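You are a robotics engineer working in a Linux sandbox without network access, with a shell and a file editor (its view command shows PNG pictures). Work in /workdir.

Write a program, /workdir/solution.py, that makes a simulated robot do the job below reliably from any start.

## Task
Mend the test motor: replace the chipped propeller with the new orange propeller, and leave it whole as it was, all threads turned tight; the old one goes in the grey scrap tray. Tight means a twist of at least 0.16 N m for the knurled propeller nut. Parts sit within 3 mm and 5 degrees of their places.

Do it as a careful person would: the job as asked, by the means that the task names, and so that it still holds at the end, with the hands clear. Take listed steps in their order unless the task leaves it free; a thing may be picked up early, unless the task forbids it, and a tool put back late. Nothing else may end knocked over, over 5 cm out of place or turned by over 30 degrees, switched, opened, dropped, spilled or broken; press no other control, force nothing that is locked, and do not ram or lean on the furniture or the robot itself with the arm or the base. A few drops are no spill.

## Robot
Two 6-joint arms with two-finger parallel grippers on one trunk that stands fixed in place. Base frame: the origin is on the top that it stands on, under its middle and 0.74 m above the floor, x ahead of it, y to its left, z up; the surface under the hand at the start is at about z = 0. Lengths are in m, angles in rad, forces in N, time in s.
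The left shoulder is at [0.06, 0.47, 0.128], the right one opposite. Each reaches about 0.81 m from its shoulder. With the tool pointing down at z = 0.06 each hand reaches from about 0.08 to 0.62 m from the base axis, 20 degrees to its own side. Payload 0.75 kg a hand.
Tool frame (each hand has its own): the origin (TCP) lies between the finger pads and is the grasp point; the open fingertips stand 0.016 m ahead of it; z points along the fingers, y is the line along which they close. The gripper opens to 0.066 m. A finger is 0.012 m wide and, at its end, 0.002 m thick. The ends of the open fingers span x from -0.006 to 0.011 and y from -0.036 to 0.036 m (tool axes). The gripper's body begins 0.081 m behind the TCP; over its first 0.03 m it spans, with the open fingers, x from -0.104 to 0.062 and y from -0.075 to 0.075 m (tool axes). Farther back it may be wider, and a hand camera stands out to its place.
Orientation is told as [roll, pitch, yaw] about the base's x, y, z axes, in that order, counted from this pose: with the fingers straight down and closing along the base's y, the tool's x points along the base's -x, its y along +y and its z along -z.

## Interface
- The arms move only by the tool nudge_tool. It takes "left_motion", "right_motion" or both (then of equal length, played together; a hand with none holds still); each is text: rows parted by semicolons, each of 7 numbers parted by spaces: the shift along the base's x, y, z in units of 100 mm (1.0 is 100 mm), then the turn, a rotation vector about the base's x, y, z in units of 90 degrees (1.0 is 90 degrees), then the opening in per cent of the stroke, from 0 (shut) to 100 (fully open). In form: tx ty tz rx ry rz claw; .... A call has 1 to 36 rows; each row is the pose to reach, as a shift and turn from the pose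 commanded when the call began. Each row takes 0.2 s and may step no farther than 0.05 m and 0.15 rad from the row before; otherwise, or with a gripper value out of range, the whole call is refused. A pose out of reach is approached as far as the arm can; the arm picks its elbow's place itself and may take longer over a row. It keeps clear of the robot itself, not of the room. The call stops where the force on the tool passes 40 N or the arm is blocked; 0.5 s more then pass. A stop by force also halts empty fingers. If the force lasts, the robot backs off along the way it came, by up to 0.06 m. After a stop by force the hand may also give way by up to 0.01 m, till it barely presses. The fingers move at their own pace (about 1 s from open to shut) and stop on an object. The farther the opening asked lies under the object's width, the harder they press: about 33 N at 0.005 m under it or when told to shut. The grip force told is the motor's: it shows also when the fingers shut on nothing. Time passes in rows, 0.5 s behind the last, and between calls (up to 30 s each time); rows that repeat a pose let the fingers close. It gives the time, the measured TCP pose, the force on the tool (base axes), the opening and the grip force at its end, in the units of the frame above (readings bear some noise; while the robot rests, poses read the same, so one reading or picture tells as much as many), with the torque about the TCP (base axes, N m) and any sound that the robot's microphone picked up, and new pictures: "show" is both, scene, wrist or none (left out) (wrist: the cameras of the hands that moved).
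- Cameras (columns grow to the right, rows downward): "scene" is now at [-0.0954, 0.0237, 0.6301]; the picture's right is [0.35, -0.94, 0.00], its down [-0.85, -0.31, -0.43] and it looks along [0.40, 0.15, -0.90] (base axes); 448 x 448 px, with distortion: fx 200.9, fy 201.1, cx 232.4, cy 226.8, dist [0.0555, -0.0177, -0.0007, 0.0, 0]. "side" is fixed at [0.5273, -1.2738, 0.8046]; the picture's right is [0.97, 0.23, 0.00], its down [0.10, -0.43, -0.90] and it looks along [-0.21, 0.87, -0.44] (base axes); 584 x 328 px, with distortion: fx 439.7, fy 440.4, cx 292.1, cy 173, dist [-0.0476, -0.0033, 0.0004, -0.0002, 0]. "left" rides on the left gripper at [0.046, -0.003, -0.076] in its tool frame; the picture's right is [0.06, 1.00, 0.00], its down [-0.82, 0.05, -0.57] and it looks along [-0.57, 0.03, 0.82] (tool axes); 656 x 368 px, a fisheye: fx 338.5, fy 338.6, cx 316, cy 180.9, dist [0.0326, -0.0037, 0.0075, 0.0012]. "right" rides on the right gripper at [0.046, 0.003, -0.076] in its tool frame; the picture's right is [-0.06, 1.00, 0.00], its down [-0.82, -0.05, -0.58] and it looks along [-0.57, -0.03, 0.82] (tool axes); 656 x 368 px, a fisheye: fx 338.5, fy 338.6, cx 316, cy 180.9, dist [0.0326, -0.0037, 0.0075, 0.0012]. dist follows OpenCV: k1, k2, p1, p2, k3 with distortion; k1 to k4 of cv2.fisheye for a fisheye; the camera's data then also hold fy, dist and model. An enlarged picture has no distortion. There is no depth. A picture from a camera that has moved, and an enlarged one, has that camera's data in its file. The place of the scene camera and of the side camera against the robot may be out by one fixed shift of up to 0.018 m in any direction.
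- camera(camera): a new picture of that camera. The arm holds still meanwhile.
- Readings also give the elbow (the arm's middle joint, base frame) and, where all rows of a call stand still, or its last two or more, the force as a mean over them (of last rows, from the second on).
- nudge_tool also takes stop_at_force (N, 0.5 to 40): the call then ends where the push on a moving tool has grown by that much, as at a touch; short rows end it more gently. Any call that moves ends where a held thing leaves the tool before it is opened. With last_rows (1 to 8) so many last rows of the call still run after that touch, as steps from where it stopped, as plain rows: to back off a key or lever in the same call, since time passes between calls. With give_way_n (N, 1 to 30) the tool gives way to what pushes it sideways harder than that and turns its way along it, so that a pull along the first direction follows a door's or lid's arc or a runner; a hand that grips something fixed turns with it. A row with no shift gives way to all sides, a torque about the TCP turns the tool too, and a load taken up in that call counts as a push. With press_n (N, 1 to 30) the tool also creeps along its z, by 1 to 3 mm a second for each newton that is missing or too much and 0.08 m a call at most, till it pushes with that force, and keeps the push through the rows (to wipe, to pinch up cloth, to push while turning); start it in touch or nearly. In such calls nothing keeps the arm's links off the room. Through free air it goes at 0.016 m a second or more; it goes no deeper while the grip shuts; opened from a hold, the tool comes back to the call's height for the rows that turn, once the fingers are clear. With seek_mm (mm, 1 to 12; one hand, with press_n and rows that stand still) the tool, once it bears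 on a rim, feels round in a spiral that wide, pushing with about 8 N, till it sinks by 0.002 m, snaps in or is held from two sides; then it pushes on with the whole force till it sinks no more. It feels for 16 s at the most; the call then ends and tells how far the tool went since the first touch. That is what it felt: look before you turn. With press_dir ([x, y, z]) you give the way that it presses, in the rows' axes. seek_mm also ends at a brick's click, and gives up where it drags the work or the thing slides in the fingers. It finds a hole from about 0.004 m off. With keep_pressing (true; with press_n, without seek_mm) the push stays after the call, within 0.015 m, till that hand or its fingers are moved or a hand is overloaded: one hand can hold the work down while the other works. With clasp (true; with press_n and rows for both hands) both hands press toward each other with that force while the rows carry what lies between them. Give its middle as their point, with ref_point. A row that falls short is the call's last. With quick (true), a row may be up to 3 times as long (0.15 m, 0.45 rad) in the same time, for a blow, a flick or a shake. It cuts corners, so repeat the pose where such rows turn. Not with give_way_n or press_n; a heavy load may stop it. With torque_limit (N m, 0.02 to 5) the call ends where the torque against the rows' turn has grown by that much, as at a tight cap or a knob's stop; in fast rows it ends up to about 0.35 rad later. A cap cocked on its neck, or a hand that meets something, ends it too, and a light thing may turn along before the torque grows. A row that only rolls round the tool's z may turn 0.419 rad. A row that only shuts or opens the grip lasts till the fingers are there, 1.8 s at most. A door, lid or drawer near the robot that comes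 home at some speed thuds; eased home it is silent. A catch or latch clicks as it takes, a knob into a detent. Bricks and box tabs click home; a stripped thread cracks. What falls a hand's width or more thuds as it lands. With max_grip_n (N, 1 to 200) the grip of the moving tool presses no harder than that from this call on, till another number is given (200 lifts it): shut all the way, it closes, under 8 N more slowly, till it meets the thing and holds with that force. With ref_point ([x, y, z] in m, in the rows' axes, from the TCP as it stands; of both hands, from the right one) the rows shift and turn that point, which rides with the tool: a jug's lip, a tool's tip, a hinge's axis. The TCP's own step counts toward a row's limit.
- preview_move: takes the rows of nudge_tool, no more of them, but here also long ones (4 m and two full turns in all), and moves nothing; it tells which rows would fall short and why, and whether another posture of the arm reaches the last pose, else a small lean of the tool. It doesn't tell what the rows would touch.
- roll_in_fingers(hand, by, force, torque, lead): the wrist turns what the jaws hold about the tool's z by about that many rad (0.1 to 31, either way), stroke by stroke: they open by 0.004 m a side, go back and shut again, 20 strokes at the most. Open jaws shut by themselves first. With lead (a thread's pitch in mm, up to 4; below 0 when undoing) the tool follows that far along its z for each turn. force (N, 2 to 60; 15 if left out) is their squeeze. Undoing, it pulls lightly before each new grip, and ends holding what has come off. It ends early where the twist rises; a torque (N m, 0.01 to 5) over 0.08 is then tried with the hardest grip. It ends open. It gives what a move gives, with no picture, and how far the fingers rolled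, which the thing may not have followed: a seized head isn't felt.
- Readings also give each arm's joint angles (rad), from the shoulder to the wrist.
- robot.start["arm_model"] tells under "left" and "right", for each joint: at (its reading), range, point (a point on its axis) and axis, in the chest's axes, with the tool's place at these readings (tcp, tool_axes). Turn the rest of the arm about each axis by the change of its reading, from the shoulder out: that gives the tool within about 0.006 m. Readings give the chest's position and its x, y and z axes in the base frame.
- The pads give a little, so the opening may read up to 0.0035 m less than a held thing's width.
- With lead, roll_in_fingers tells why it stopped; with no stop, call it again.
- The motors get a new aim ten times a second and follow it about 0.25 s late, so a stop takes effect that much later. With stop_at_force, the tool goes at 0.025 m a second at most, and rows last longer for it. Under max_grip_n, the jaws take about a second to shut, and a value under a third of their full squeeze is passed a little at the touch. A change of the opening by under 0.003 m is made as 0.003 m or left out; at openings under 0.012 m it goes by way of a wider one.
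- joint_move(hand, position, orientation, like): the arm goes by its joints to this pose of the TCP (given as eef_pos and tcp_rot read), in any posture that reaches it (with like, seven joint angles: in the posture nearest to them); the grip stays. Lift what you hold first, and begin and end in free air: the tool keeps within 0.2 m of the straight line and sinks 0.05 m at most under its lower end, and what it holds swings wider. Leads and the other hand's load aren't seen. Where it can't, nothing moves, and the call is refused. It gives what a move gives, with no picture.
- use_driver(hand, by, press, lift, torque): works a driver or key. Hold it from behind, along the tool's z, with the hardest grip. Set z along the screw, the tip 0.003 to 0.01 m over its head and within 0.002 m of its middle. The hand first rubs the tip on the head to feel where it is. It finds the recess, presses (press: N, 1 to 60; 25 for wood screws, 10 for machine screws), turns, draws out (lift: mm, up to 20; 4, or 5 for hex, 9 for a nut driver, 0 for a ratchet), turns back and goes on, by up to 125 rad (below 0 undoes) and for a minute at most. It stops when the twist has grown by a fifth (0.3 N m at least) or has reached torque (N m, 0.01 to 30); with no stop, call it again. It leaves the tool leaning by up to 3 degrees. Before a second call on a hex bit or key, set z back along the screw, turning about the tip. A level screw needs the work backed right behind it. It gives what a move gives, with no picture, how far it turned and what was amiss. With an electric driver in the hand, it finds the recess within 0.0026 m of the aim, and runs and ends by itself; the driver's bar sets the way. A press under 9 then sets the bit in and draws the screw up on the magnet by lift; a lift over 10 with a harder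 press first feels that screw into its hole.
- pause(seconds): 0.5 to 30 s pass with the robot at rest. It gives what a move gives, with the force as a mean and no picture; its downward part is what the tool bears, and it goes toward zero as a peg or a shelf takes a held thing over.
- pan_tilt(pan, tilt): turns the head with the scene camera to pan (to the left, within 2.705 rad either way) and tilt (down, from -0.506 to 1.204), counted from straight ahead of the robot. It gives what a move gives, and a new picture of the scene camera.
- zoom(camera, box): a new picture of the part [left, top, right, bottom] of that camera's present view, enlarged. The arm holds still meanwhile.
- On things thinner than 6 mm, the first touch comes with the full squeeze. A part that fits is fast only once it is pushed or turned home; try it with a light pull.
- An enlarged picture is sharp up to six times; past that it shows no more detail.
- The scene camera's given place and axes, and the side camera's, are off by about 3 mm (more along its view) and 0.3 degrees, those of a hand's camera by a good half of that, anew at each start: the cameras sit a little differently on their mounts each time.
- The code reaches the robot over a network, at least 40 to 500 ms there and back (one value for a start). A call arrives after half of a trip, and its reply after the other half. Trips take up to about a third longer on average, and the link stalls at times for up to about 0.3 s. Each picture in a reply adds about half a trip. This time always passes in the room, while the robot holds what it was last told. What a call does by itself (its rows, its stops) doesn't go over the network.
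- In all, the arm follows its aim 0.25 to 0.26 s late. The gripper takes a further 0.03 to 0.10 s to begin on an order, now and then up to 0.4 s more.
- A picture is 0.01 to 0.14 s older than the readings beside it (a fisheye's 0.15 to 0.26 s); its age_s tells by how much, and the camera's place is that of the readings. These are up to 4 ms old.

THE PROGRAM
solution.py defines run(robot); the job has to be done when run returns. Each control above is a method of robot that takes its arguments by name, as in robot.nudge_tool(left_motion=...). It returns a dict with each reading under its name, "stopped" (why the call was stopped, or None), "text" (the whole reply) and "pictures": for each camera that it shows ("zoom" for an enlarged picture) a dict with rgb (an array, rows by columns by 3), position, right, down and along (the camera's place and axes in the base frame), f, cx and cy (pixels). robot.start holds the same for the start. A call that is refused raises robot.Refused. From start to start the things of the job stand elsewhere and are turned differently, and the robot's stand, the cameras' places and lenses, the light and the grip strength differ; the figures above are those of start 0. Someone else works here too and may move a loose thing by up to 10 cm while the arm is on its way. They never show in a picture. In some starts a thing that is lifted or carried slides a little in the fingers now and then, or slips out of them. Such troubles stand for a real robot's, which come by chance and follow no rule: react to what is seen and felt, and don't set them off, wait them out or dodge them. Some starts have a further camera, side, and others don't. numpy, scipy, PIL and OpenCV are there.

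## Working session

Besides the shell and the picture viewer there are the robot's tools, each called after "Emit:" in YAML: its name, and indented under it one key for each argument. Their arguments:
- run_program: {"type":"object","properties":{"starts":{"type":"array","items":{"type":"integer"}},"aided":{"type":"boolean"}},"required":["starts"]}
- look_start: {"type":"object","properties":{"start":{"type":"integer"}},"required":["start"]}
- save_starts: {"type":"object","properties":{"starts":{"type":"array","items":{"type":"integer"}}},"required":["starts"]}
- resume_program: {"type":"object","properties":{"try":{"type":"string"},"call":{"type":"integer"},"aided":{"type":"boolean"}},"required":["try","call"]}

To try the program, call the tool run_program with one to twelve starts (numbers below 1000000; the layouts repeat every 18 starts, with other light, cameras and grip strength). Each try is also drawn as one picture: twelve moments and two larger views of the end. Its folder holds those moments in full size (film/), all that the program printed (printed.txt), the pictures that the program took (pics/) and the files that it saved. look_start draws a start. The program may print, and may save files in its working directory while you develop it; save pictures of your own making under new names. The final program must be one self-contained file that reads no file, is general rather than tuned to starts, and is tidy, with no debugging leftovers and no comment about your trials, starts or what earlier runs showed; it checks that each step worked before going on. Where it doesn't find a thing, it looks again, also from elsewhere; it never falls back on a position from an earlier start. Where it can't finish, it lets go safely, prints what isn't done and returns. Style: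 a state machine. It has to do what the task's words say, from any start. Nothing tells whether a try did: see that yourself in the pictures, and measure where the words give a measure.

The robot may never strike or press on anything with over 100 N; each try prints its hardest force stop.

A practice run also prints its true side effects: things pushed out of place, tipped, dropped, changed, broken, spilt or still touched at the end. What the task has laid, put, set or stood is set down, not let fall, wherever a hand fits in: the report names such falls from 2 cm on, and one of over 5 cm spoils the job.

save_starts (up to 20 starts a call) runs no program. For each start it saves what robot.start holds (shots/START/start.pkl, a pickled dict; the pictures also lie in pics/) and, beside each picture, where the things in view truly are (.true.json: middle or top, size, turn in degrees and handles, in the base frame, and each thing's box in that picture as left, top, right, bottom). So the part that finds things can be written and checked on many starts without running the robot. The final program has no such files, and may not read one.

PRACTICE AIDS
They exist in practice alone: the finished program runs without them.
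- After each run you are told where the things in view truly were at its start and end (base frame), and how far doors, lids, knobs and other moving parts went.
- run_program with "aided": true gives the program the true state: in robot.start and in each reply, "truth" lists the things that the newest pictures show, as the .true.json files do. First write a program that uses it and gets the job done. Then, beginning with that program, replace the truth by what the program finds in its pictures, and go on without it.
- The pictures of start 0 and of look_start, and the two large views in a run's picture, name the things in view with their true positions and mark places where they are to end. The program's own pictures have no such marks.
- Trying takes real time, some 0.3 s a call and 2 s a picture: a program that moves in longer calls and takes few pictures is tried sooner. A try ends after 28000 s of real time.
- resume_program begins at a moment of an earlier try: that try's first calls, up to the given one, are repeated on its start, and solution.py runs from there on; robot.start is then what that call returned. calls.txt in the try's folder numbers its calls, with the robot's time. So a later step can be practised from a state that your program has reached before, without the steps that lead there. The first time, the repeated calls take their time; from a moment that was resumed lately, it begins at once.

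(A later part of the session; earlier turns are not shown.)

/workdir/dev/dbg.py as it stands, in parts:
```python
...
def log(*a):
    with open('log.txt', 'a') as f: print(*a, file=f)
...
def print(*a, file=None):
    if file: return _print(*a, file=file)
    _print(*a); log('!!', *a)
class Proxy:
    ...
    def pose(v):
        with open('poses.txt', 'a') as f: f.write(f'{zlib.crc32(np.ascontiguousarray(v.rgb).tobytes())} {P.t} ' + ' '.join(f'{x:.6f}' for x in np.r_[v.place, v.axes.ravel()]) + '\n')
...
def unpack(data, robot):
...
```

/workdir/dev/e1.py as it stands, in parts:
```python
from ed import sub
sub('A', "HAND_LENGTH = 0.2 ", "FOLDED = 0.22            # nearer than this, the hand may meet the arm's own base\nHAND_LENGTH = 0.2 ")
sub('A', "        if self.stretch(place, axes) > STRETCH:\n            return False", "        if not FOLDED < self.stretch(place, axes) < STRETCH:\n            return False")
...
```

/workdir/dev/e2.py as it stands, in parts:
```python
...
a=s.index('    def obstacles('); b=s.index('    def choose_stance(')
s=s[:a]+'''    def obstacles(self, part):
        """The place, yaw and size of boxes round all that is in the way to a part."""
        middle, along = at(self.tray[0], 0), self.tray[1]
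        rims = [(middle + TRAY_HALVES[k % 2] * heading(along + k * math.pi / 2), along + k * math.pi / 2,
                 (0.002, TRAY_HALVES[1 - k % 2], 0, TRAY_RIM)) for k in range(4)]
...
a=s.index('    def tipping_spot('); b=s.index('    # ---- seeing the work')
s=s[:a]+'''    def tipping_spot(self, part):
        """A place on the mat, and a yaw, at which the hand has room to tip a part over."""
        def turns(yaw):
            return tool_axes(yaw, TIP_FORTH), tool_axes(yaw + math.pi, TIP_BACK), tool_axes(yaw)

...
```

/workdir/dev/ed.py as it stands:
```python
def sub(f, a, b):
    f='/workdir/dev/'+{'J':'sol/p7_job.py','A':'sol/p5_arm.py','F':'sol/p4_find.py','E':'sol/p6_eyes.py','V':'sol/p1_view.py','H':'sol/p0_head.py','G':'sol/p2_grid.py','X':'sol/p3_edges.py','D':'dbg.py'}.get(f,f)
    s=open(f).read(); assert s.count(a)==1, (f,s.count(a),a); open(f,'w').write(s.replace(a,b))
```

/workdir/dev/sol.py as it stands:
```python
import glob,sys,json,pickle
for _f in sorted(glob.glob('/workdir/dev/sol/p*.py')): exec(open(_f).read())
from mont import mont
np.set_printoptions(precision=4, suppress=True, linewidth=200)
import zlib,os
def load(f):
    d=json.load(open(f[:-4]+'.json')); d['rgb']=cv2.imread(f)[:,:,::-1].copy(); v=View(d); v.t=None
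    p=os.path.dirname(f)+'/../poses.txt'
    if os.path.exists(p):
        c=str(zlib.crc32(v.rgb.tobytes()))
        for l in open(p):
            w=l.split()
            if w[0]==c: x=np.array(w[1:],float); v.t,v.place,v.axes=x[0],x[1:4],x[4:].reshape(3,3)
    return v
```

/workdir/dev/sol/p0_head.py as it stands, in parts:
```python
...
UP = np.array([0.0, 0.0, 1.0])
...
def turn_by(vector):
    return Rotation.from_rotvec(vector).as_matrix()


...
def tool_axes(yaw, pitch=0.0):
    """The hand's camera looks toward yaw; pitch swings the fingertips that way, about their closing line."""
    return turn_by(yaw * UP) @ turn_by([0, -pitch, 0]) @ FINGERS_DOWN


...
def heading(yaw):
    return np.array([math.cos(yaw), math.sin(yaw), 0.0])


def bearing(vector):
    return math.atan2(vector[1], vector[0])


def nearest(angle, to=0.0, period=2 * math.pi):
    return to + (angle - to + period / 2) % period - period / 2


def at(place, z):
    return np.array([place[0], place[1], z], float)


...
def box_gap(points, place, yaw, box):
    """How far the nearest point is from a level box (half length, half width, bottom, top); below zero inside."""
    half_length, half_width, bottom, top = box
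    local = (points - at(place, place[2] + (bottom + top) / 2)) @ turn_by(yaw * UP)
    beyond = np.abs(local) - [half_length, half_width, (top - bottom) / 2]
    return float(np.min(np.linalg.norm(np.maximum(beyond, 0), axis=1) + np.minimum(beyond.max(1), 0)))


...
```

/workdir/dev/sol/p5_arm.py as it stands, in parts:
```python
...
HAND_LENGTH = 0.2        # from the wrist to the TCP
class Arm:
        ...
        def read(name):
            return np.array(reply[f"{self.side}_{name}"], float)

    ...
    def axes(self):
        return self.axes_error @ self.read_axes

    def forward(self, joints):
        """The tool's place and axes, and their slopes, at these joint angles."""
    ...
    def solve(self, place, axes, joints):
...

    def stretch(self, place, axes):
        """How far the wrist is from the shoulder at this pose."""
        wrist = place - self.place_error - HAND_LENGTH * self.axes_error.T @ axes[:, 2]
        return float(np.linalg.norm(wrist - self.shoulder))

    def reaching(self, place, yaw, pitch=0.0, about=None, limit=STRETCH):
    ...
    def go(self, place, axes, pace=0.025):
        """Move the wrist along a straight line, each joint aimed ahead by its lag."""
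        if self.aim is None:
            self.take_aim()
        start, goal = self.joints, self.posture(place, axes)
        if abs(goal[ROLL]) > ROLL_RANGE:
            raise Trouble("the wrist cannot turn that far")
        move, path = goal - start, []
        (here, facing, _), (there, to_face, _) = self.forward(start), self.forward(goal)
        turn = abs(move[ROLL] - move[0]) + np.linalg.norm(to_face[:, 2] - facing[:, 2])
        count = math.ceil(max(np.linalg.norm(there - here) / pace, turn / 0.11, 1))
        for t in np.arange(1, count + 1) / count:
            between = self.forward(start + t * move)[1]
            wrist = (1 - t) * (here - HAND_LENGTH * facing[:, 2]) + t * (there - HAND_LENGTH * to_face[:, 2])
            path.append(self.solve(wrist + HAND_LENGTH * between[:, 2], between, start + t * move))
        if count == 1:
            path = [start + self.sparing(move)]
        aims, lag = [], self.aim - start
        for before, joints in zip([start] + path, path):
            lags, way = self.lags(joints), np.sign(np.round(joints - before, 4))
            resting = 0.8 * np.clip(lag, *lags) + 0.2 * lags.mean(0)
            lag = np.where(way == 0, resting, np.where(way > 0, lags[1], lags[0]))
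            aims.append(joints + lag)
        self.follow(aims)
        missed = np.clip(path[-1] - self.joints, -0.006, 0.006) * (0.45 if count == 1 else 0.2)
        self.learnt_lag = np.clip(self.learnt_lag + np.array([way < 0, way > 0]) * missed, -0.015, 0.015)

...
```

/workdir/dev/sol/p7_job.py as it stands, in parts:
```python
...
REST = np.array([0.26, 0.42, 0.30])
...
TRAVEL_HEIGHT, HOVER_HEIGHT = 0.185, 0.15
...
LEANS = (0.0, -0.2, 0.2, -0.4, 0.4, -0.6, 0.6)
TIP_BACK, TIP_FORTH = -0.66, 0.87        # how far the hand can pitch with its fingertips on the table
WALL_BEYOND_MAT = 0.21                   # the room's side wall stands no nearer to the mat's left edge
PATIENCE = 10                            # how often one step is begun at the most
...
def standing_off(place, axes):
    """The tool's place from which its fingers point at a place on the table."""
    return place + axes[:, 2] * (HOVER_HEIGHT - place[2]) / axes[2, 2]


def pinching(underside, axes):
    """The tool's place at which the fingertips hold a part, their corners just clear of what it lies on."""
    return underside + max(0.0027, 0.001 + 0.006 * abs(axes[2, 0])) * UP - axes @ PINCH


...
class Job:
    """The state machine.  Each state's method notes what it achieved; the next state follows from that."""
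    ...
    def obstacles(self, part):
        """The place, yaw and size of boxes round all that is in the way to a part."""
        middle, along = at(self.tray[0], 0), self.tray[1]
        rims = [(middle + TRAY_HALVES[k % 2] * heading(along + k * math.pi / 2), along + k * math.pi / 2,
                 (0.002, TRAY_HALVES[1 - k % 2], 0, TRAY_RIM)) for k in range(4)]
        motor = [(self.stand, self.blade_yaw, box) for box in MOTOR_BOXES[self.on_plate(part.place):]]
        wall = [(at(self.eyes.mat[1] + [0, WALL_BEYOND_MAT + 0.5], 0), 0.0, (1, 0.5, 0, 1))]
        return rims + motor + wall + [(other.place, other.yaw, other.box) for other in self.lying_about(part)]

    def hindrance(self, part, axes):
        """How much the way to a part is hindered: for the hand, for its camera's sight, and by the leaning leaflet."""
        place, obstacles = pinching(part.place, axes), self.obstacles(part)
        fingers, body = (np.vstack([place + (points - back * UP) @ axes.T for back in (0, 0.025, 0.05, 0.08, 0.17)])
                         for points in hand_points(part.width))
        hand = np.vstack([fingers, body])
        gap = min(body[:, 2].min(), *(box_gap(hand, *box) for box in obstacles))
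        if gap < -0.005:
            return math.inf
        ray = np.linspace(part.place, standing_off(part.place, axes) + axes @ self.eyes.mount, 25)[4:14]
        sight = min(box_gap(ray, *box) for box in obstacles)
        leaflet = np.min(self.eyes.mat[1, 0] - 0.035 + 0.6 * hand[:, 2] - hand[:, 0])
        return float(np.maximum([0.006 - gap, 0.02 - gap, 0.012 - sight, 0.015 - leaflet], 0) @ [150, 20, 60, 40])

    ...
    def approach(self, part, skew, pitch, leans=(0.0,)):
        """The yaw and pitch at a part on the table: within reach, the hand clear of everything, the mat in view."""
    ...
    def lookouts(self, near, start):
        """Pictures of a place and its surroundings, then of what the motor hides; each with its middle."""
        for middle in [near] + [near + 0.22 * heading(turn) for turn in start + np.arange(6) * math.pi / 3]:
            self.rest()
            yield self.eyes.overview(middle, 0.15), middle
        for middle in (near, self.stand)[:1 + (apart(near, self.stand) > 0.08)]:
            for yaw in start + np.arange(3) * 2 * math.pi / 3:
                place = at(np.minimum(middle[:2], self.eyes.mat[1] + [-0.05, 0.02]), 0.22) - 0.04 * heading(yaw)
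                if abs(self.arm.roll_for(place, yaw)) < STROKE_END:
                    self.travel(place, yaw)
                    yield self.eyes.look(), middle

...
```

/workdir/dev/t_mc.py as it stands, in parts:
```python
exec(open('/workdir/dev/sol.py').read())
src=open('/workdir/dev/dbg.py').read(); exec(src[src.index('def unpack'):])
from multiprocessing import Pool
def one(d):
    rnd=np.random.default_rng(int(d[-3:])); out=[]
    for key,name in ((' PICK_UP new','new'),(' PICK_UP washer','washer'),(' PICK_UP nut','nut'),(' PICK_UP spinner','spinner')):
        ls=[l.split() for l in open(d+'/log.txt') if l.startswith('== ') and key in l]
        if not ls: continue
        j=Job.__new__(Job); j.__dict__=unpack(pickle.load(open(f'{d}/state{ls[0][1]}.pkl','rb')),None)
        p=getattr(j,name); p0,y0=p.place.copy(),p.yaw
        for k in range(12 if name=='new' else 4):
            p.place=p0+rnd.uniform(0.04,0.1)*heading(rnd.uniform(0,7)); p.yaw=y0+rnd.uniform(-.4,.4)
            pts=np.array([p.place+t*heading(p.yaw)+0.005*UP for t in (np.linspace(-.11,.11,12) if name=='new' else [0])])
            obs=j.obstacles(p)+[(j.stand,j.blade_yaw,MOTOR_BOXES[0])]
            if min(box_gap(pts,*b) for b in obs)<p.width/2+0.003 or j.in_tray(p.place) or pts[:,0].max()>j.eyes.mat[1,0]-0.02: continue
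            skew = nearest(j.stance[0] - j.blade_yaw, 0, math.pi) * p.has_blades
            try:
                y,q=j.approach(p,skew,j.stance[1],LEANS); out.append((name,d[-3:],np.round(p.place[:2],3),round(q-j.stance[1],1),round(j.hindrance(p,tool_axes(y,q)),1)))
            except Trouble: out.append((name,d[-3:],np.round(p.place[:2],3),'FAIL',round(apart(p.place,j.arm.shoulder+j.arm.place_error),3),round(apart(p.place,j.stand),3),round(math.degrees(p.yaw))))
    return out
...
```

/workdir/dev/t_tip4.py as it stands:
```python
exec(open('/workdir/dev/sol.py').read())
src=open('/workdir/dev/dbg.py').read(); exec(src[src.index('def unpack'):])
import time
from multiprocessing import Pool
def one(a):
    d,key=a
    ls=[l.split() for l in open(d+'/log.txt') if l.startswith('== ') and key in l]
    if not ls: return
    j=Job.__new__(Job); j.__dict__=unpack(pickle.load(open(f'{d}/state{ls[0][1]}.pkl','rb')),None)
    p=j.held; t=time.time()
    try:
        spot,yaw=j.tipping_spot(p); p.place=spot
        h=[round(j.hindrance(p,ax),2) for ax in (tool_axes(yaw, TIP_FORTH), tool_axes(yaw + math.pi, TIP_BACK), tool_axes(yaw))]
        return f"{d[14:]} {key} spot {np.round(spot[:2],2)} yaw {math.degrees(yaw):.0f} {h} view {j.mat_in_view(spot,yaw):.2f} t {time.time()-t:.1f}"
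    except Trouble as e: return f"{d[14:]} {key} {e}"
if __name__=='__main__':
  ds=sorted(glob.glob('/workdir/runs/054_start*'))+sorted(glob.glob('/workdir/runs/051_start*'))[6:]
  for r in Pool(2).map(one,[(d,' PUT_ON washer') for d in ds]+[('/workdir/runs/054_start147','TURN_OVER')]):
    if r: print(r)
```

```bash
cd /workdir/dev; grep -l 'blocked' ../runs/*/printed.txt | tr '\n' ' '; cat > e3.py <<'E'
from ed import sub
sub('A', "HAND_LENGTH = 0.2 ", "LINK_LENGTH = 0.303      # of the upper arm and of the forearm\nHAND_LENGTH = 0.2 ")
sub('A', '''    def stretch(self, place, axes):
        """How far the wrist is from the shoulder at this pose."""
        wrist = place - self.place_error - HAND_LENGTH * self.axes_error.T @ axes[:, 2]
        return float(np.linalg.norm(wrist - self.shoulder))
''', '''    def wrist(self, place, axes):
        """The way from the shoulder to the wrist at this pose."""
        return place - self.place_error - HAND_LENGTH * self.axes_error.T @ axes[:, 2] - self.shoulder

    def stretch(self, place, axes):
        return float(np.linalg.norm(self.wrist(place, axes)))

    def elbow_side(self, place, axes):
        """How far to the left the back of the elbow stands at this pose."""
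        x, y, z = wrist = self.wrist(place, axes)
        slope = math.atan2(math.hypot(x, y), z) - math.acos(min(self.stretch(place, axes) / (2 * LINK_LENGTH), 1))
        back = turn_by(bearing(wrist) * UP) @ [LINK_LENGTH * math.sin(slope) - 0.085, 0.03, 0]
        return (self.shoulder + self.place_error + back)[1]
''')
sub('A', '''        """Move the wrist along a straight line, each joint aimed ahead by its lag."""''', '''        """Move the wrist along a line, but not in toward the shoulder, each joint aimed ahead by its lag."""''')
sub('A', '''        for t in np.arange(1, count + 1) / count:
            between = self.forward(start + t * move)[1]
            wrist = (1 - t) * (here - HAND_LENGTH * facing[:, 2]) + t * (there - HAND_LENGTH * to_face[:, 2])
            path.append(self.solve(wrist + HAND_LENGTH * between[:, 2], between, start + t * move))
''', '''        ends = np.array([here - HAND_LENGTH * facing[:, 2], there - HAND_LENGTH * to_face[:, 2]]) - self.shoulder
        for t in np.arange(1, count + 1) / count:
            between, wrist = self.forward(start + t * move)[1], [1 - t, t] @ ends
            wrist[:2] *= max(1.0, min(*np.hypot(*ends.T[:2]), 0.3) / np.hypot(*wrist[:2]))
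            path.append(self.solve(self.shoulder + wrist + HAND_LENGTH * between[:, 2], between, start + t * move))
''')
sub('J', '''        wall = [(at(self.eyes.mat[1] + [0, WALL_BEYOND_MAT + 0.5], 0), 0.0, (1, 0.5, 0, 1))]
        return rims + motor + wall + [''', '''        return rims + motor + [''')
sub('J', '''        """How much the way to a part is hindered: for the hand, for its camera's sight, and by the leaning leaflet."""
        place, obstacles = pinching(part.place, axes), self.obstacles(part)
''', '''        """How much the way to a part is hindered: for the arm, for its camera's sight, and by the leaning leaflet."""
        place, off, obstacles = pinching(part.place, axes), standing_off(part.place, axes), self.obstacles(part)
''')
sub('J', '''        gap = min(body[:, 2].min(), *(box_gap(hand, *box) for box in obstacles))
''', '''        left = max(hand[:, 1].max(), *(self.arm.elbow_side(at(each, TRAVEL_HEIGHT), axes) for each in (place, off)))
        wall = self.eyes.mat[1, 1] + WALL_BEYOND_MAT
        gap = min(wall - left, body[:, 2].min(), *(box_gap(hand, *box) for box in obstacles))
''')
sub('J', "np.linspace(part.place, standing_off(part.place, axes) + axes @ self.eyes.mount, 25)", "np.linspace(part.place, off + axes @ self.eyes.mount, 25)")
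sub('J', "place = at(np.minimum(middle[:2], self.eyes.mat[1] + [-0.05, 0.02]), 0.22) - 0.04 * heading(yaw)", "place = at(np.clip(middle[:2], [0.3, -1], self.eyes.mat[1] + [-0.05, 0.02]), 0.22) - 0.04 * heading(yaw)")
sub('J', "WALL_BEYOND_MAT = 0.21 ", "WALL_BEYOND_MAT = 0.215")
E
python3 e3.py; cat > t_h.py <<'E'
exec(open('/workdir/dev/sol.py').read())
src=open('/workdir/dev/dbg.py').read(); exec(src[src.index('def unpack'):])
for d in sorted(glob.glob('/workdir/runs/05[45]_start*')):
    ls=[l.split() for l in open(d+'/log.txt') if l.startswith('== ') and ' PICK_UP new' in l]
    if not ls: continue
    j=Job.__new__(Job); j.__dict__=unpack(pickle.load(open(f'{d}/state{ls[0][1]}.pkl','rb')),None); a=j.arm
    wall=j.eyes.mat[1,1]+WALL_BEYOND_MAT
    g=[wall-a.elbow_side(at(p,0.185),tool_axes(0)) for p in (j.new.place,j.washer.place,j.nut.place,j.spinner.place,j.stand,REST+a.place_error)]
    path=min(wall-a.elbow_side(p,tool_axes(0)) for p in np.linspace(REST+a.place_error,at(j.tray[0],0.185),20))
    skew = nearest(j.stance[0] - j.blade_yaw, 0, math.pi)
    y,q=j.approach(j.new,skew,j.stance[1],LEANS)
    print(d[-3:],np.round(g,3),round(path,3),round(q-j.stance[1],2))
for d,spot,yaw in (('055_start158',[.298,.314,0],22),('055_start163',[.271,.287,0],22)):
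    j=Job.__new__(Job); j.__dict__=unpack(pickle.load(open(f'/workdir/runs/{d}/state8.pkl','rb')),None); a=j.arm
    ax=tool_axes(math.radians(yaw+180),TIP_BACK); q=standing_off(np.array(spot),ax); wall=j.eyes.mat[1,1]+WALL_BEYOND_MAT
    w0,w1=at(spot,0.385),at(q,0.185)-0.2*ax[:,2]
    print([round(wall-a.elbow_side(w-0.2*UP,tool_axes(0)),3) for w in np.linspace(w0,w1,6)])
E
python3 t_h.py; python3 t_tip4.py; python3 t_mc.py
```

```text
../runs/025_start45/printed.txt ../runs/055_start158/printed.txt ../runs/055_start163/printed.txt 143 [0.19  0.158 0.19  0.242 0.125 0.143] 0.118 0.2
144 [0.015 0.087 0.024 0.03  0.156 0.033] -0.012 0.0
145 [0.077 0.084 0.115 0.177 0.122 0.049] 0.019 0.0
146 [0.104 0.102 0.128 0.229 0.217 0.087] 0.049 0.6
148 [0.112 0.069 0.182 0.094 0.208 0.04 ] 0.014 0.0
149 [0.049 0.044 0.207 0.115 0.218 0.052] 0.009 0.0
150 [0.055 0.074 0.131 0.172 0.18  0.046] 0.017 0.0
151 [0.098 0.14  0.212 0.116 0.168 0.109] 0.065 0.0
152 [0.026 0.103 0.11  0.155 0.193 0.045] 0.012 0.0
153 [0.114 0.074 0.124 0.135 0.243 0.045] 0.024 0.0
154 [0.014 0.074 0.102 0.029 0.153 0.048] 0.014 0.0
155 [0.166 0.182 0.117 0.167 0.215 0.147] 0.115 0.0
156 [0.055 0.041 0.192 0.029 0.138 0.028] -0.01 0.0
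157 [0.031 0.116 0.143 0.113 0.138 0.048] 0.023 0.0
158 [0.1   0.05  0.228 0.114 0.223 0.054] 0.035 0.0
159 [0.061 0.176 0.106 0.058 0.178 0.041] 0.012 0.0
160 [0.085 0.126 0.234 0.063 0.185 0.05 ] 0.025 0.0
161 [0.193 0.163 0.193 0.245 0.129 0.146] 0.12 0.2
163 [0.077 0.021 0.136 0.177 0.121 0.05 ] 0.019 0.0
165 [0.074 0.094 0.135 0.181 0.09  0.052] 0.014 0.0
167 [0.049 0.032 0.206 0.113 0.216 0.052] 0.009 0.0
[np.float64(0.044), np.float64(0.019), np.float64(-0.007), np.float64(-0.024), np.float64(-0.027), np.float64(-0.012)]
[np.float64(0.02), np.float64(-0.004), np.float64(-0.021), np.float64(-0.024), np.float64(-0.011), np.float64(0.015)]
054_start143  PUT_ON washer spot [0.3 0.4] yaw 202 [0.06, 0.09, 0.04] view 0.20 t 5.6
054_start144  PUT_ON washer spot [0.22 0.18] yaw 45 [0.06, 0.08, 0.0] view 0.69 t 7.4
054_start145  PUT_ON washer spot [0.46 0.21] yaw 292 [0.08, 0.08, 0.0] view 0.64 t 7.9
054_start146  PUT_ON washer spot [0.3  0.31] yaw 22 [0.06, 0.08, 0.0] view 0.67 t 7.9
054_start148  PUT_ON washer spot [0.35 0.26] yaw 225 [0.06, 0.08, 0.0] view 0.70 t 6.8
054_start149  PUT_ON washer spot [0.3  0.29] yaw 225 [0.06, 0.08, 0.0] view 0.64 t 7.9
054_start150  PUT_ON washer spot [0.3  0.29] yaw 45 [0.06, 0.11, 0.0] view 0.54 t 8.0
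054_start151  PUT_ON washer spot [0.24 0.34] yaw 45 [0.07, 0.11, 0.0] view 0.50 t 5.4
054_start152  PUT_ON washer spot [0.35 0.29] yaw 22 [0.06, 0.08, 0.0] view 0.61 t 7.2
054_start153  PUT_ON washer spot [0.24 0.18] yaw 22 [0.06, 0.08, 0.0] view 0.93 t 8.8
054_start154  PUT_ON washer spot [0.22 0.07] yaw 22 [0.06, 0.08, 0.0] view 0.62 t 6.4
051_start137  PUT_ON washer spot [0.3 0.4] yaw 225 [0.06, 0.08, 0.0] view 0.49 t 5.2
051_start138  PUT_ON washer spot [0.27 0.07] yaw 338 [0.06, 0.08, 0.2] view 0.59 t 7.6
051_start139  PUT_ON washer spot [0.27 0.02] yaw 0 [0.16, 0.08, 0.2] view 0.53 t 6.4
051_start140  PUT_ON washer spot [0.27 0.04] yaw 338 [0.06, 0.08, 0.08] view 0.53 t 6.3
051_start141  PUT_ON washer spot [0.27 0.04] yaw 22 [0.06, 0.08, 0.07] view 0.72 t 6.5
051_start142  PUT_ON washer spot [ 0.27 -0.01] yaw 338 [0.06, 0.08, 0.2] view 0.48 t 6.2
054_start147 TURN_OVER spot [0.38 0.23] yaw 270 [0.42, 0.12, 0.04] view 0.67 t 7.5
Counter({('new', np.float64(0.0)): 91, ('washer', np.float64(0.0)): 59, ('nut', np.float64(0.0)): 52, ('spinner', np.float64(0.0)): 47, ('new', np.float64(0.2)): 8, ('new', np.float64(0.4)): 7, ('new', np.float64(-0.4)): 5, ('new', np.float64(-0.2)): 4, ('spinner', np.float64(-0.2)): 3, ('new', np.float64(-0.6)): 2, ('new', 'FAIL'): 2, ('spinner', np.float64(0.4)): 2, ('new', np.float64(0.6)): 2, ('washer', np.float64(-0.4)): 1, ('nut', np.float64(-0.2)): 1, ('spinner', np.float64(-0.4)): 1, ('spinner', np.float64(-0.6)): 1, ('spinner', np.float64(0.6)): 1})
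('washer', '144', array([0.423, 0.145]), np.float64(0.0), 1.9)
('new', '149', array([0.261, 0.154]), np.float64(-0.6), 2.0)
('new', '151', array([0.233, 0.263]), np.float64(0.0), 1.3)
('new', '151', array([0.38 , 0.292]), np.float64(0.4), 2.1)
('new', '151', array([0.345, 0.302]), 'FAIL', 0.309, 0.162, 166)
('new', '151', array([0.366, 0.282]), np.float64(0.0), 1.8)
('new', '151', array([0.354, 0.297]), 'FAIL', 0.32, 0.158, 187)
('spinner', '139', array([0.537, 0.312]), np.float64(0.0), 1.6)
('washer', '141', array([0.543, 0.324]), np.float64(0.0), 1.3)
```

```bash
cd /workdir/dev; cat build.sh; wc -l sol/*.py; cat sol/p0_head.py sol/p5_arm.py
```

```text
#!/bin/bash
# build.sh final | dev | RUN STATE
cd /workdir/dev
if [ "$1" = final ]; then cat sol/p*.py > ../solution.py; exit; fi
cat sol/p*.py dbg.py > ../solution.py
if [ "$1" != dev ]; then
  sed -i "s#^RESUME = None#RESUME = '/workdir/runs/$1/state$2.pkl'#" ../solution.py
  T=$(grep "^== $2 t=" ../runs/$1/log.txt | sed 's/.* t=\([0-9.]*\).*/\1/')
  grep " $T s" ../runs/$1/calls.txt | tail -3
fi
python3 -m py_compile ../solution.py
if [ -n "$FAULT" ]; then python3 - <<'P'
import os
s=open('/workdir/solution.py').read()
open('/workdir/solution.py','w').write(s.replace('FAULT = None','FAULT = '+repr(open(os.environ['FAULT']).read())))
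P
fi
   87 sol/p0_head.py
   94 sol/p1_view.py
  112 sol/p2_grid.py
   72 sol/p3_edges.py
  197 sol/p4_find.py
  273 sol/p5_arm.py
  107 sol/p6_eyes.py
  842 sol/p7_job.py
 1784 total
"""Replace the chipped propeller of the test motor, with the left arm.

The grid of the cutting mat tells where the hand's camera truly is, so all places
are kept in the frame of that grid.  Lengths are in m, angles in rad, forces in N.
"""
import math
from collections import Counter
from dataclasses import dataclass
from enum import Enum, auto
from functools import cache

import cv2
import numpy as np
from scipy.spatial.transform import Rotation

UP = np.array([0.0, 0.0, 1.0])
FINGERS_DOWN = np.diag([-1.0, 1.0, -1.0])


class Trouble(Exception):
    """A step did not work out."""


# ---------------------------------------------------------------- geometry

def turn_by(vector):
    return Rotation.from_rotvec(vector).as_matrix()


def turn_of(matrix):
    return Rotation.from_matrix(matrix).as_rotvec()


def tool_axes(yaw, pitch=0.0):
    """The hand's camera looks toward yaw; pitch swings the fingertips that way, about their closing line."""
    return turn_by(yaw * UP) @ turn_by([0, -pitch, 0]) @ FINGERS_DOWN


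def yaw_of(axes):
    return math.atan2(-axes[0, 1], axes[1, 1])


def pitch_of(axes):
    return math.atan2(-axes[2, 0], -axes[2, 2])


def heading(yaw):
    return np.array([math.cos(yaw), math.sin(yaw), 0.0])


def bearing(vector):
    return math.atan2(vector[1], vector[0])


def nearest(angle, to=0.0, period=2 * math.pi):
    return to + (angle - to + period / 2) % period - period / 2


def at(place, z):
    return np.array([place[0], place[1], z], float)


def apart(a, b):
    return math.hypot(a[0] - b[0], a[1] - b[1])


def box_gap(points, place, yaw, box):
    """How far the nearest point is from a level box (half length, half width, bottom, top); below zero inside."""
    half_length, half_width, bottom, top = box
    local = (points - at(place, place[2] + (bottom + top) / 2)) @ turn_by(yaw * UP)
    beyond = np.abs(local) - [half_length, half_width, (top - bottom) / 2]
    return float(np.min(np.linalg.norm(np.maximum(beyond, 0), axis=1) + np.minimum(beyond.max(1), 0)))


def robust_fit(residuals, scale, prior, start=None):
    """Least squares that shrugs off outliers; the unknowns are drawn toward zero by their prior."""
    pull = 1 / np.asarray(prior, float) ** 2
    x = np.zeros(len(pull)) if start is None else np.array(start, float)
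    for k in range(8):
        r = residuals(x)
        slope = np.column_stack([(residuals(x + 1e-5 * e) - r) / 1e-5 for e in np.eye(len(x))])
        weight = 1 / (1 + (r / (scale * max(1.0, 4 / (1 + k)))) ** 2) ** 2 / scale ** 2
        weighted = (slope * weight[:, None]).T
        x -= np.linalg.solve(weighted @ slope + np.diag(pull), weighted @ r + pull * x)
    return x, residuals(x)


# ---------------------------------------------------------------- the arm

JOINTS = [0, 1, 3, 4, 5, 6]
SHOULDER, ELBOW, ROLL = 1, 2, 5
ROLL_RANGE = 3.03
FULL_GAP = 0.066
STRETCH = 0.585          # the wrist's distance from the shoulder up to which the arm steers well
FOLDED = 0.22            # nearer than this, the hand may meet the arm's own base
LINK_LENGTH = 0.303      # of the upper arm and of the forearm
HAND_LENGTH = 0.2        # from the wrist to the TCP


class Arm:
    """An arm steered by its joints, so that their sag and friction can be made up for.

    place and axes are the tool's true pose: the reading with the error that the camera last showed.
    """

    def __init__(self, robot, side):
        self.robot, self.side = robot, side
        model = robot.start["arm_model"][side]
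        chest, frame = np.array(robot.start["chest position"]), np.array(robot.start["chest axes"]).T
        self.pivots = chest + np.array(model["point"])[JOINTS] @ frame.T
        self.hinges = np.array(model["axis"])[JOINTS] @ frame.T
        self.hinges /= np.linalg.norm(self.hinges, axis=1, keepdims=True)
        self.rest, self.ranges = np.array(model["at"])[JOINTS], np.array(model["range"])[JOINTS].T
        self.rest_place = chest + frame @ model["tcp"]
        self.rest_axes = Rotation.from_matrix(frame @ np.array(model["tool_axes"]).T).as_matrix()
        self.shoulder = self.pivots[SHOULDER]
        self.place_error, self.axes_error = np.zeros(3), np.eye(3)
        self.learnt_lag = np.zeros((2, 6))
        self.opening, self.heard = 100, ""
        self.least_width = -1.0              # under this the fingers have lost what they carry
        self.note(robot.start)
        self.aim = None

    def note(self, reply):
        def read(name):
            return np.array(reply[f"{self.side}_{name}"], float)

        self.read_place = read("eef_pos")
        self.read_axes = Rotation.from_euler("xyz", read("tcp_rot")).as_matrix() @ FINGERS_DOWN
        self.joints = self.solve(self.read_place, self.read_axes, read("joint angles")[JOINTS])
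        self.force, self.twist = read("force"), float(read("wrist_torque")[2])
        self.width, self.still = float(read("gripper_width")), False
        self.heard += str(reply.get("heard") or "")

    def come_to_rest(self):
        """Pictures are older than their readings, so they are taken only once the arm has stood for a while."""
        if not self.still:
            self.note(self.robot.pause(seconds=0.5))
            self.still = True

    @property
    def place(self):
        return self.read_place + self.place_error

    @property
    def axes(self):
        return self.axes_error @ self.read_axes

    def forward(self, joints):
        """The tool's place and axes, and their slopes, at these joint angles."""
        axes, shift, pivots, hinges = np.eye(3), np.zeros(3), [], []
        for pivot, hinge, change in zip(self.pivots, self.hinges, joints - self.rest):
            pivots.append(axes @ pivot + shift)
            hinges.append(axes @ hinge)
            turn = turn_by(hinge * change)
            shift, axes = shift + axes @ (pivot - turn @ pivot), axes @ turn
        place = axes @ self.rest_place + shift
        return place, axes @ self.rest_axes, np.hstack([np.cross(hinges, place - np.array(pivots)), hinges]).T

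    def solve(self, place, axes, joints):
        joints = joints.copy()
        for _ in range(40):
            here, facing, slopes = self.forward(joints)
            error = np.r_[place - here, turn_of(axes @ facing.T)]
            if np.abs(error).max() < 1e-6:
                break
            step = np.linalg.solve(slopes.T @ slopes + 1e-6 * np.eye(6), slopes.T @ error)
            joints += step * min(1.0, 0.2 / np.abs(step).max())
        return joints

    def posture(self, place, axes):
        """Joint angles that put the tool truly at this pose."""
        seed = self.joints.copy()
        seed[0] = -bearing(place - self.shoulder)
        seed[ROLL] = nearest(yaw_of(axes) + seed[0])
        return self.solve(place - self.place_error, self.axes_error.T @ axes, seed)

    def wrist(self, place, axes):
        """The way from the shoulder to the wrist at this pose."""
        return place - self.place_error - HAND_LENGTH * self.axes_error.T @ axes[:, 2] - self.shoulder

    def stretch(self, place, axes):
        return float(np.linalg.norm(self.wrist(place, axes)))

    def elbow_side(self, place, axes):
        """How far to the left the back of the elbow stands at this pose."""
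        x, y, z = wrist = self.wrist(place, axes)
        slope = math.atan2(math.hypot(x, y), z) - math.acos(min(self.stretch(place, axes) / (2 * LINK_LENGTH), 1))
        back = turn_by(bearing(wrist) * UP) @ [LINK_LENGTH * math.sin(slope) - 0.085, 0.03, 0]
        return (self.shoulder + self.place_error + back)[1]

    def reaching(self, place, yaw, pitch=0.0, about=None, limit=STRETCH):
        """The tool's axes, with as little outward lean (about a level line) as brings the place within reach."""
        across = bearing(place - self.shoulder) - math.pi / 2
        hinge = heading(across if about is None else nearest(about, across, math.pi))
        for lean in np.arange(0, 0.7, 0.005):
            axes = turn_by(lean * hinge) @ tool_axes(yaw, pitch)
            if self.stretch(place, axes) < limit:
                return axes
        raise Trouble("a place is out of reach")

    def can_take(self, place, axes):
        """Whether a pose lies well within the arm's reach and the ranges of its joints."""
        if not FOLDED < self.stretch(place, axes) < STRETCH:
            return False
        joints = self.posture(place, axes)
        return bool(np.all((joints > self.ranges[0] + 0.12) & (joints < self.ranges[1] - 0.12)))

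    def roll_for(self, place, yaw):
        """The last joint's angle at which the tool has this yaw."""
        return nearest(yaw - bearing(place - self.shoulder))

    def lags(self, joints):
        """How far each joint's aim leads it when it moves backward (first row) or forward."""
        far = apart(self.forward(joints)[0], self.shoulder) - 0.26
        sag = np.array([-0.7, -11 - 60 * far, -7.5, 0, 1.5, 0]) / 1000
        friction = np.array([2.9, 14 + 25 * far, 8.5, 2.5, 5, 3]) / 1000
        return np.array([sag - friction, sag + friction]) + self.learnt_lag

    def send(self, rows, **options):
        """Play rows of shift, turn and opening; gives why they were stopped, if they were."""
        text = ";".join(" ".join(f"{x:.6f}" for x in (*shift * 10, *turn / (math.pi / 2), opening))
                        for shift, turn, opening in rows)
        try:
            reply = self.robot.nudge_tool(**{f"{self.side}_motion": text}, **options)
        except self.robot.Refused as refusal:
            self.aim = None
            raise Trouble(f"a move was refused ({refusal})")
        self.note(reply)
        stopped = reply["stopped"] or next((key for key in reply if "out of reach" in key), None)
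        if stopped:
            self.aim = None
        return stopped

    def take_aim(self):
        """Make the commanded pose known again: a move by the joints to where the arm already is."""
        self.aim = self.joints + self.lags(self.joints).mean(0)
        place, axes, _ = self.forward(self.aim)
        try:
            self.note(self.robot.joint_move(
                hand=self.side, position=place.tolist(), like=np.insert(self.aim, 2, 0).tolist(),
                orientation=Rotation.from_matrix(axes @ FINGERS_DOWN).as_euler("xyz").tolist()))
        except self.robot.Refused:
            self.aim = self.joints.copy()

    def follow(self, aims, openings=None, **options):
        """Aim the joints at these angles in turn, with rows between them where a step is too long."""
        if self.aim is None:
            self.take_aim()
        steps = []
        for before, aim, opening in zip([self.aim] + aims, aims, openings or [self.opening] * len(aims)):
            motion = self.forward((before + aim) / 2)[2] @ (aim - before)
            count = math.ceil(max(np.linalg.norm(motion[:3]) / 0.045, np.linalg.norm(motion[3:]) / 0.14, 1))
            steps += [(before + (aim - before) * k / count, opening) for k in range(1, count + 1)]
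        for first in range(0, len(steps), 22):
            place, axes, _ = self.forward(self.aim)
            poses = [(*self.forward(aim)[:2], opening) for aim, opening in steps[first:first + 22]]
            self.aim = steps[first + len(poses) - 1][0]
            stopped = self.send([(p - place, turn_of(a @ axes.T), opening) for p, a, opening in poses], **options)
            if stopped:
                raise Trouble(f"a move was stopped ({stopped})")
            if self.width < self.least_width:
                self.least_width = -1.0
                raise Trouble("it is no longer in the fingers")

    def sparing(self, move):
        """The same small move with the stiffest joints left still, where others can stand in."""
        slopes = self.forward(self.joints)[2] * np.array([5, 5, 1, 0.15, 0.15, 0.15])[:, None]
        free = np.ones(6, bool)
        for joint, least in ((SHOULDER, 0.004), (ELBOW, 0.002)):
            if abs(move[joint]) < least:
                free[joint] = False
                move[free] += np.linalg.lstsq(slopes[:, free], slopes[:, joint] * move[joint], rcond=None)[0]
                move[joint] = 0
        return np.where(np.abs(move) < np.array([0.0005, 0, 0, 0.0015, 0.0015, 0.004]), 0, move)

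    def go(self, place, axes, pace=0.025):
        """Move the wrist along a line, but not in toward the shoulder, each joint aimed ahead by its lag."""
        if self.aim is None:
            self.take_aim()
        start, goal = self.joints, self.posture(place, axes)
        if abs(goal[ROLL]) > ROLL_RANGE:
            raise Trouble("the wrist cannot turn that far")
        move, path = goal - start, []
        (here, facing, _), (there, to_face, _) = self.forward(start), self.forward(goal)
        turn = abs(move[ROLL] - move[0]) + np.linalg.norm(to_face[:, 2] - facing[:, 2])
        count = math.ceil(max(np.linalg.norm(there - here) / pace, turn / 0.11, 1))
        ends = np.array([here - HAND_LENGTH * facing[:, 2], there - HAND_LENGTH * to_face[:, 2]]) - self.shoulder
        for t in np.arange(1, count + 1) / count:
            between, wrist = self.forward(start + t * move)[1], [1 - t, t] @ ends
            wrist[:2] *= max(1.0, min(*np.hypot(*ends.T[:2]), 0.3) / np.hypot(*wrist[:2]))
            path.append(self.solve(self.shoulder + wrist + HAND_LENGTH * between[:, 2], between, start + t * move))
        if count == 1:
            path = [start + self.sparing(move)]
        aims, lag = [], self.aim - start
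        for before, joints in zip([start] + path, path):
            lags, way = self.lags(joints), np.sign(np.round(joints - before, 4))
            resting = 0.8 * np.clip(lag, *lags) + 0.2 * lags.mean(0)
            lag = np.where(way == 0, resting, np.where(way > 0, lags[1], lags[0]))
            aims.append(joints + lag)
        self.follow(aims)
        missed = np.clip(path[-1] - self.joints, -0.006, 0.006) * (0.45 if count == 1 else 0.2)
        self.learnt_lag = np.clip(self.learnt_lag + np.array([way < 0, way > 0]) * missed, -0.015, 0.015)

    def settle(self, place, axes, within=0.0005, height=0.001, tries=8):
        """Move till the tool is that near to a pose, or bears on something."""
        learnt = self.learnt_lag.copy()
        for _ in range(tries):
            if (apart(place, self.place) < within and abs(place[2] - self.place[2]) < height
                    and np.linalg.norm(turn_of(axes @ self.axes.T)) < 0.012 + 5 * within):
                return
            self.go(place, axes, pace=0.01)
            if self.force[2] > 18:
                self.learnt_lag = learnt
                return

    def slide(self, place, axes, step=0.003):
        """Go up or down in short, steered steps; gives False where something is in the way."""
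        way, learnt, stalls = np.sign(place[2] - self.place[2]), self.learnt_lag.copy(), 0
        for _ in range(40):
            height = self.place[2]
            left = (place[2] - height) * way
            if left < 0.0007:
                return True
            self.go(at(place, height + way * min(step, left)), axes)
            resistance = -way * self.force[2]
            stalls = stalls + 1 if resistance > 11 and (self.place[2] - height) * way < 0.4 * min(step, left) else 0
            if stalls > 1 or resistance > 22:
                break
        self.learnt_lag = learnt
        return False

    def press(self, force, until):
        """Push down harder and harder, up to a force, till that sound is heard; then draw back."""
        depth, stopped = 0.0, None
        while not stopped and until not in self.heard and self.force[2] < force and depth < 0.06:
            step = 0.002 if self.force[2] < 15 else 0.0012
            depth, stopped = depth + step, self.send([(-step * UP, np.zeros(3), self.opening)])
        self.send([((depth + 0.012) * k / 4 * UP, np.zeros(3), self.opening) for k in range(1, 5)])
        self.aim = None

    def grip(self, gap, force=15):
        """Work the fingers, with the arm aimed so that it neither pushes nor sinks meanwhile."""
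        if self.aim is None:
            self.take_aim()
        lags, before = self.lags(self.joints), self.opening
        aim = self.joints + np.clip(self.aim - self.joints, *(0.3 * lags + 0.7 * lags.mean(0)))
        self.opening, self.least_width = min(100.0, 100 * gap / FULL_GAP), -1.0
        self.follow([aim, aim], [before, self.opening], max_grip_n=force)

    def roll(self, to, pace=0.41, **options):
        """Turn the last joint alone to that angle; gives why it stopped short, if it did."""
        if self.aim is None:
            self.take_aim()
        angle = to - self.aim[ROLL]
        turn, count = self.forward(self.aim)[2][3:, ROLL] * angle, max(1, math.ceil(abs(angle) / pace))
        self.aim = np.r_[self.aim[:ROLL], to]
        return self.send([(np.zeros(3), turn * k / count, self.opening) for k in range(1, count + 1)], **options)
```

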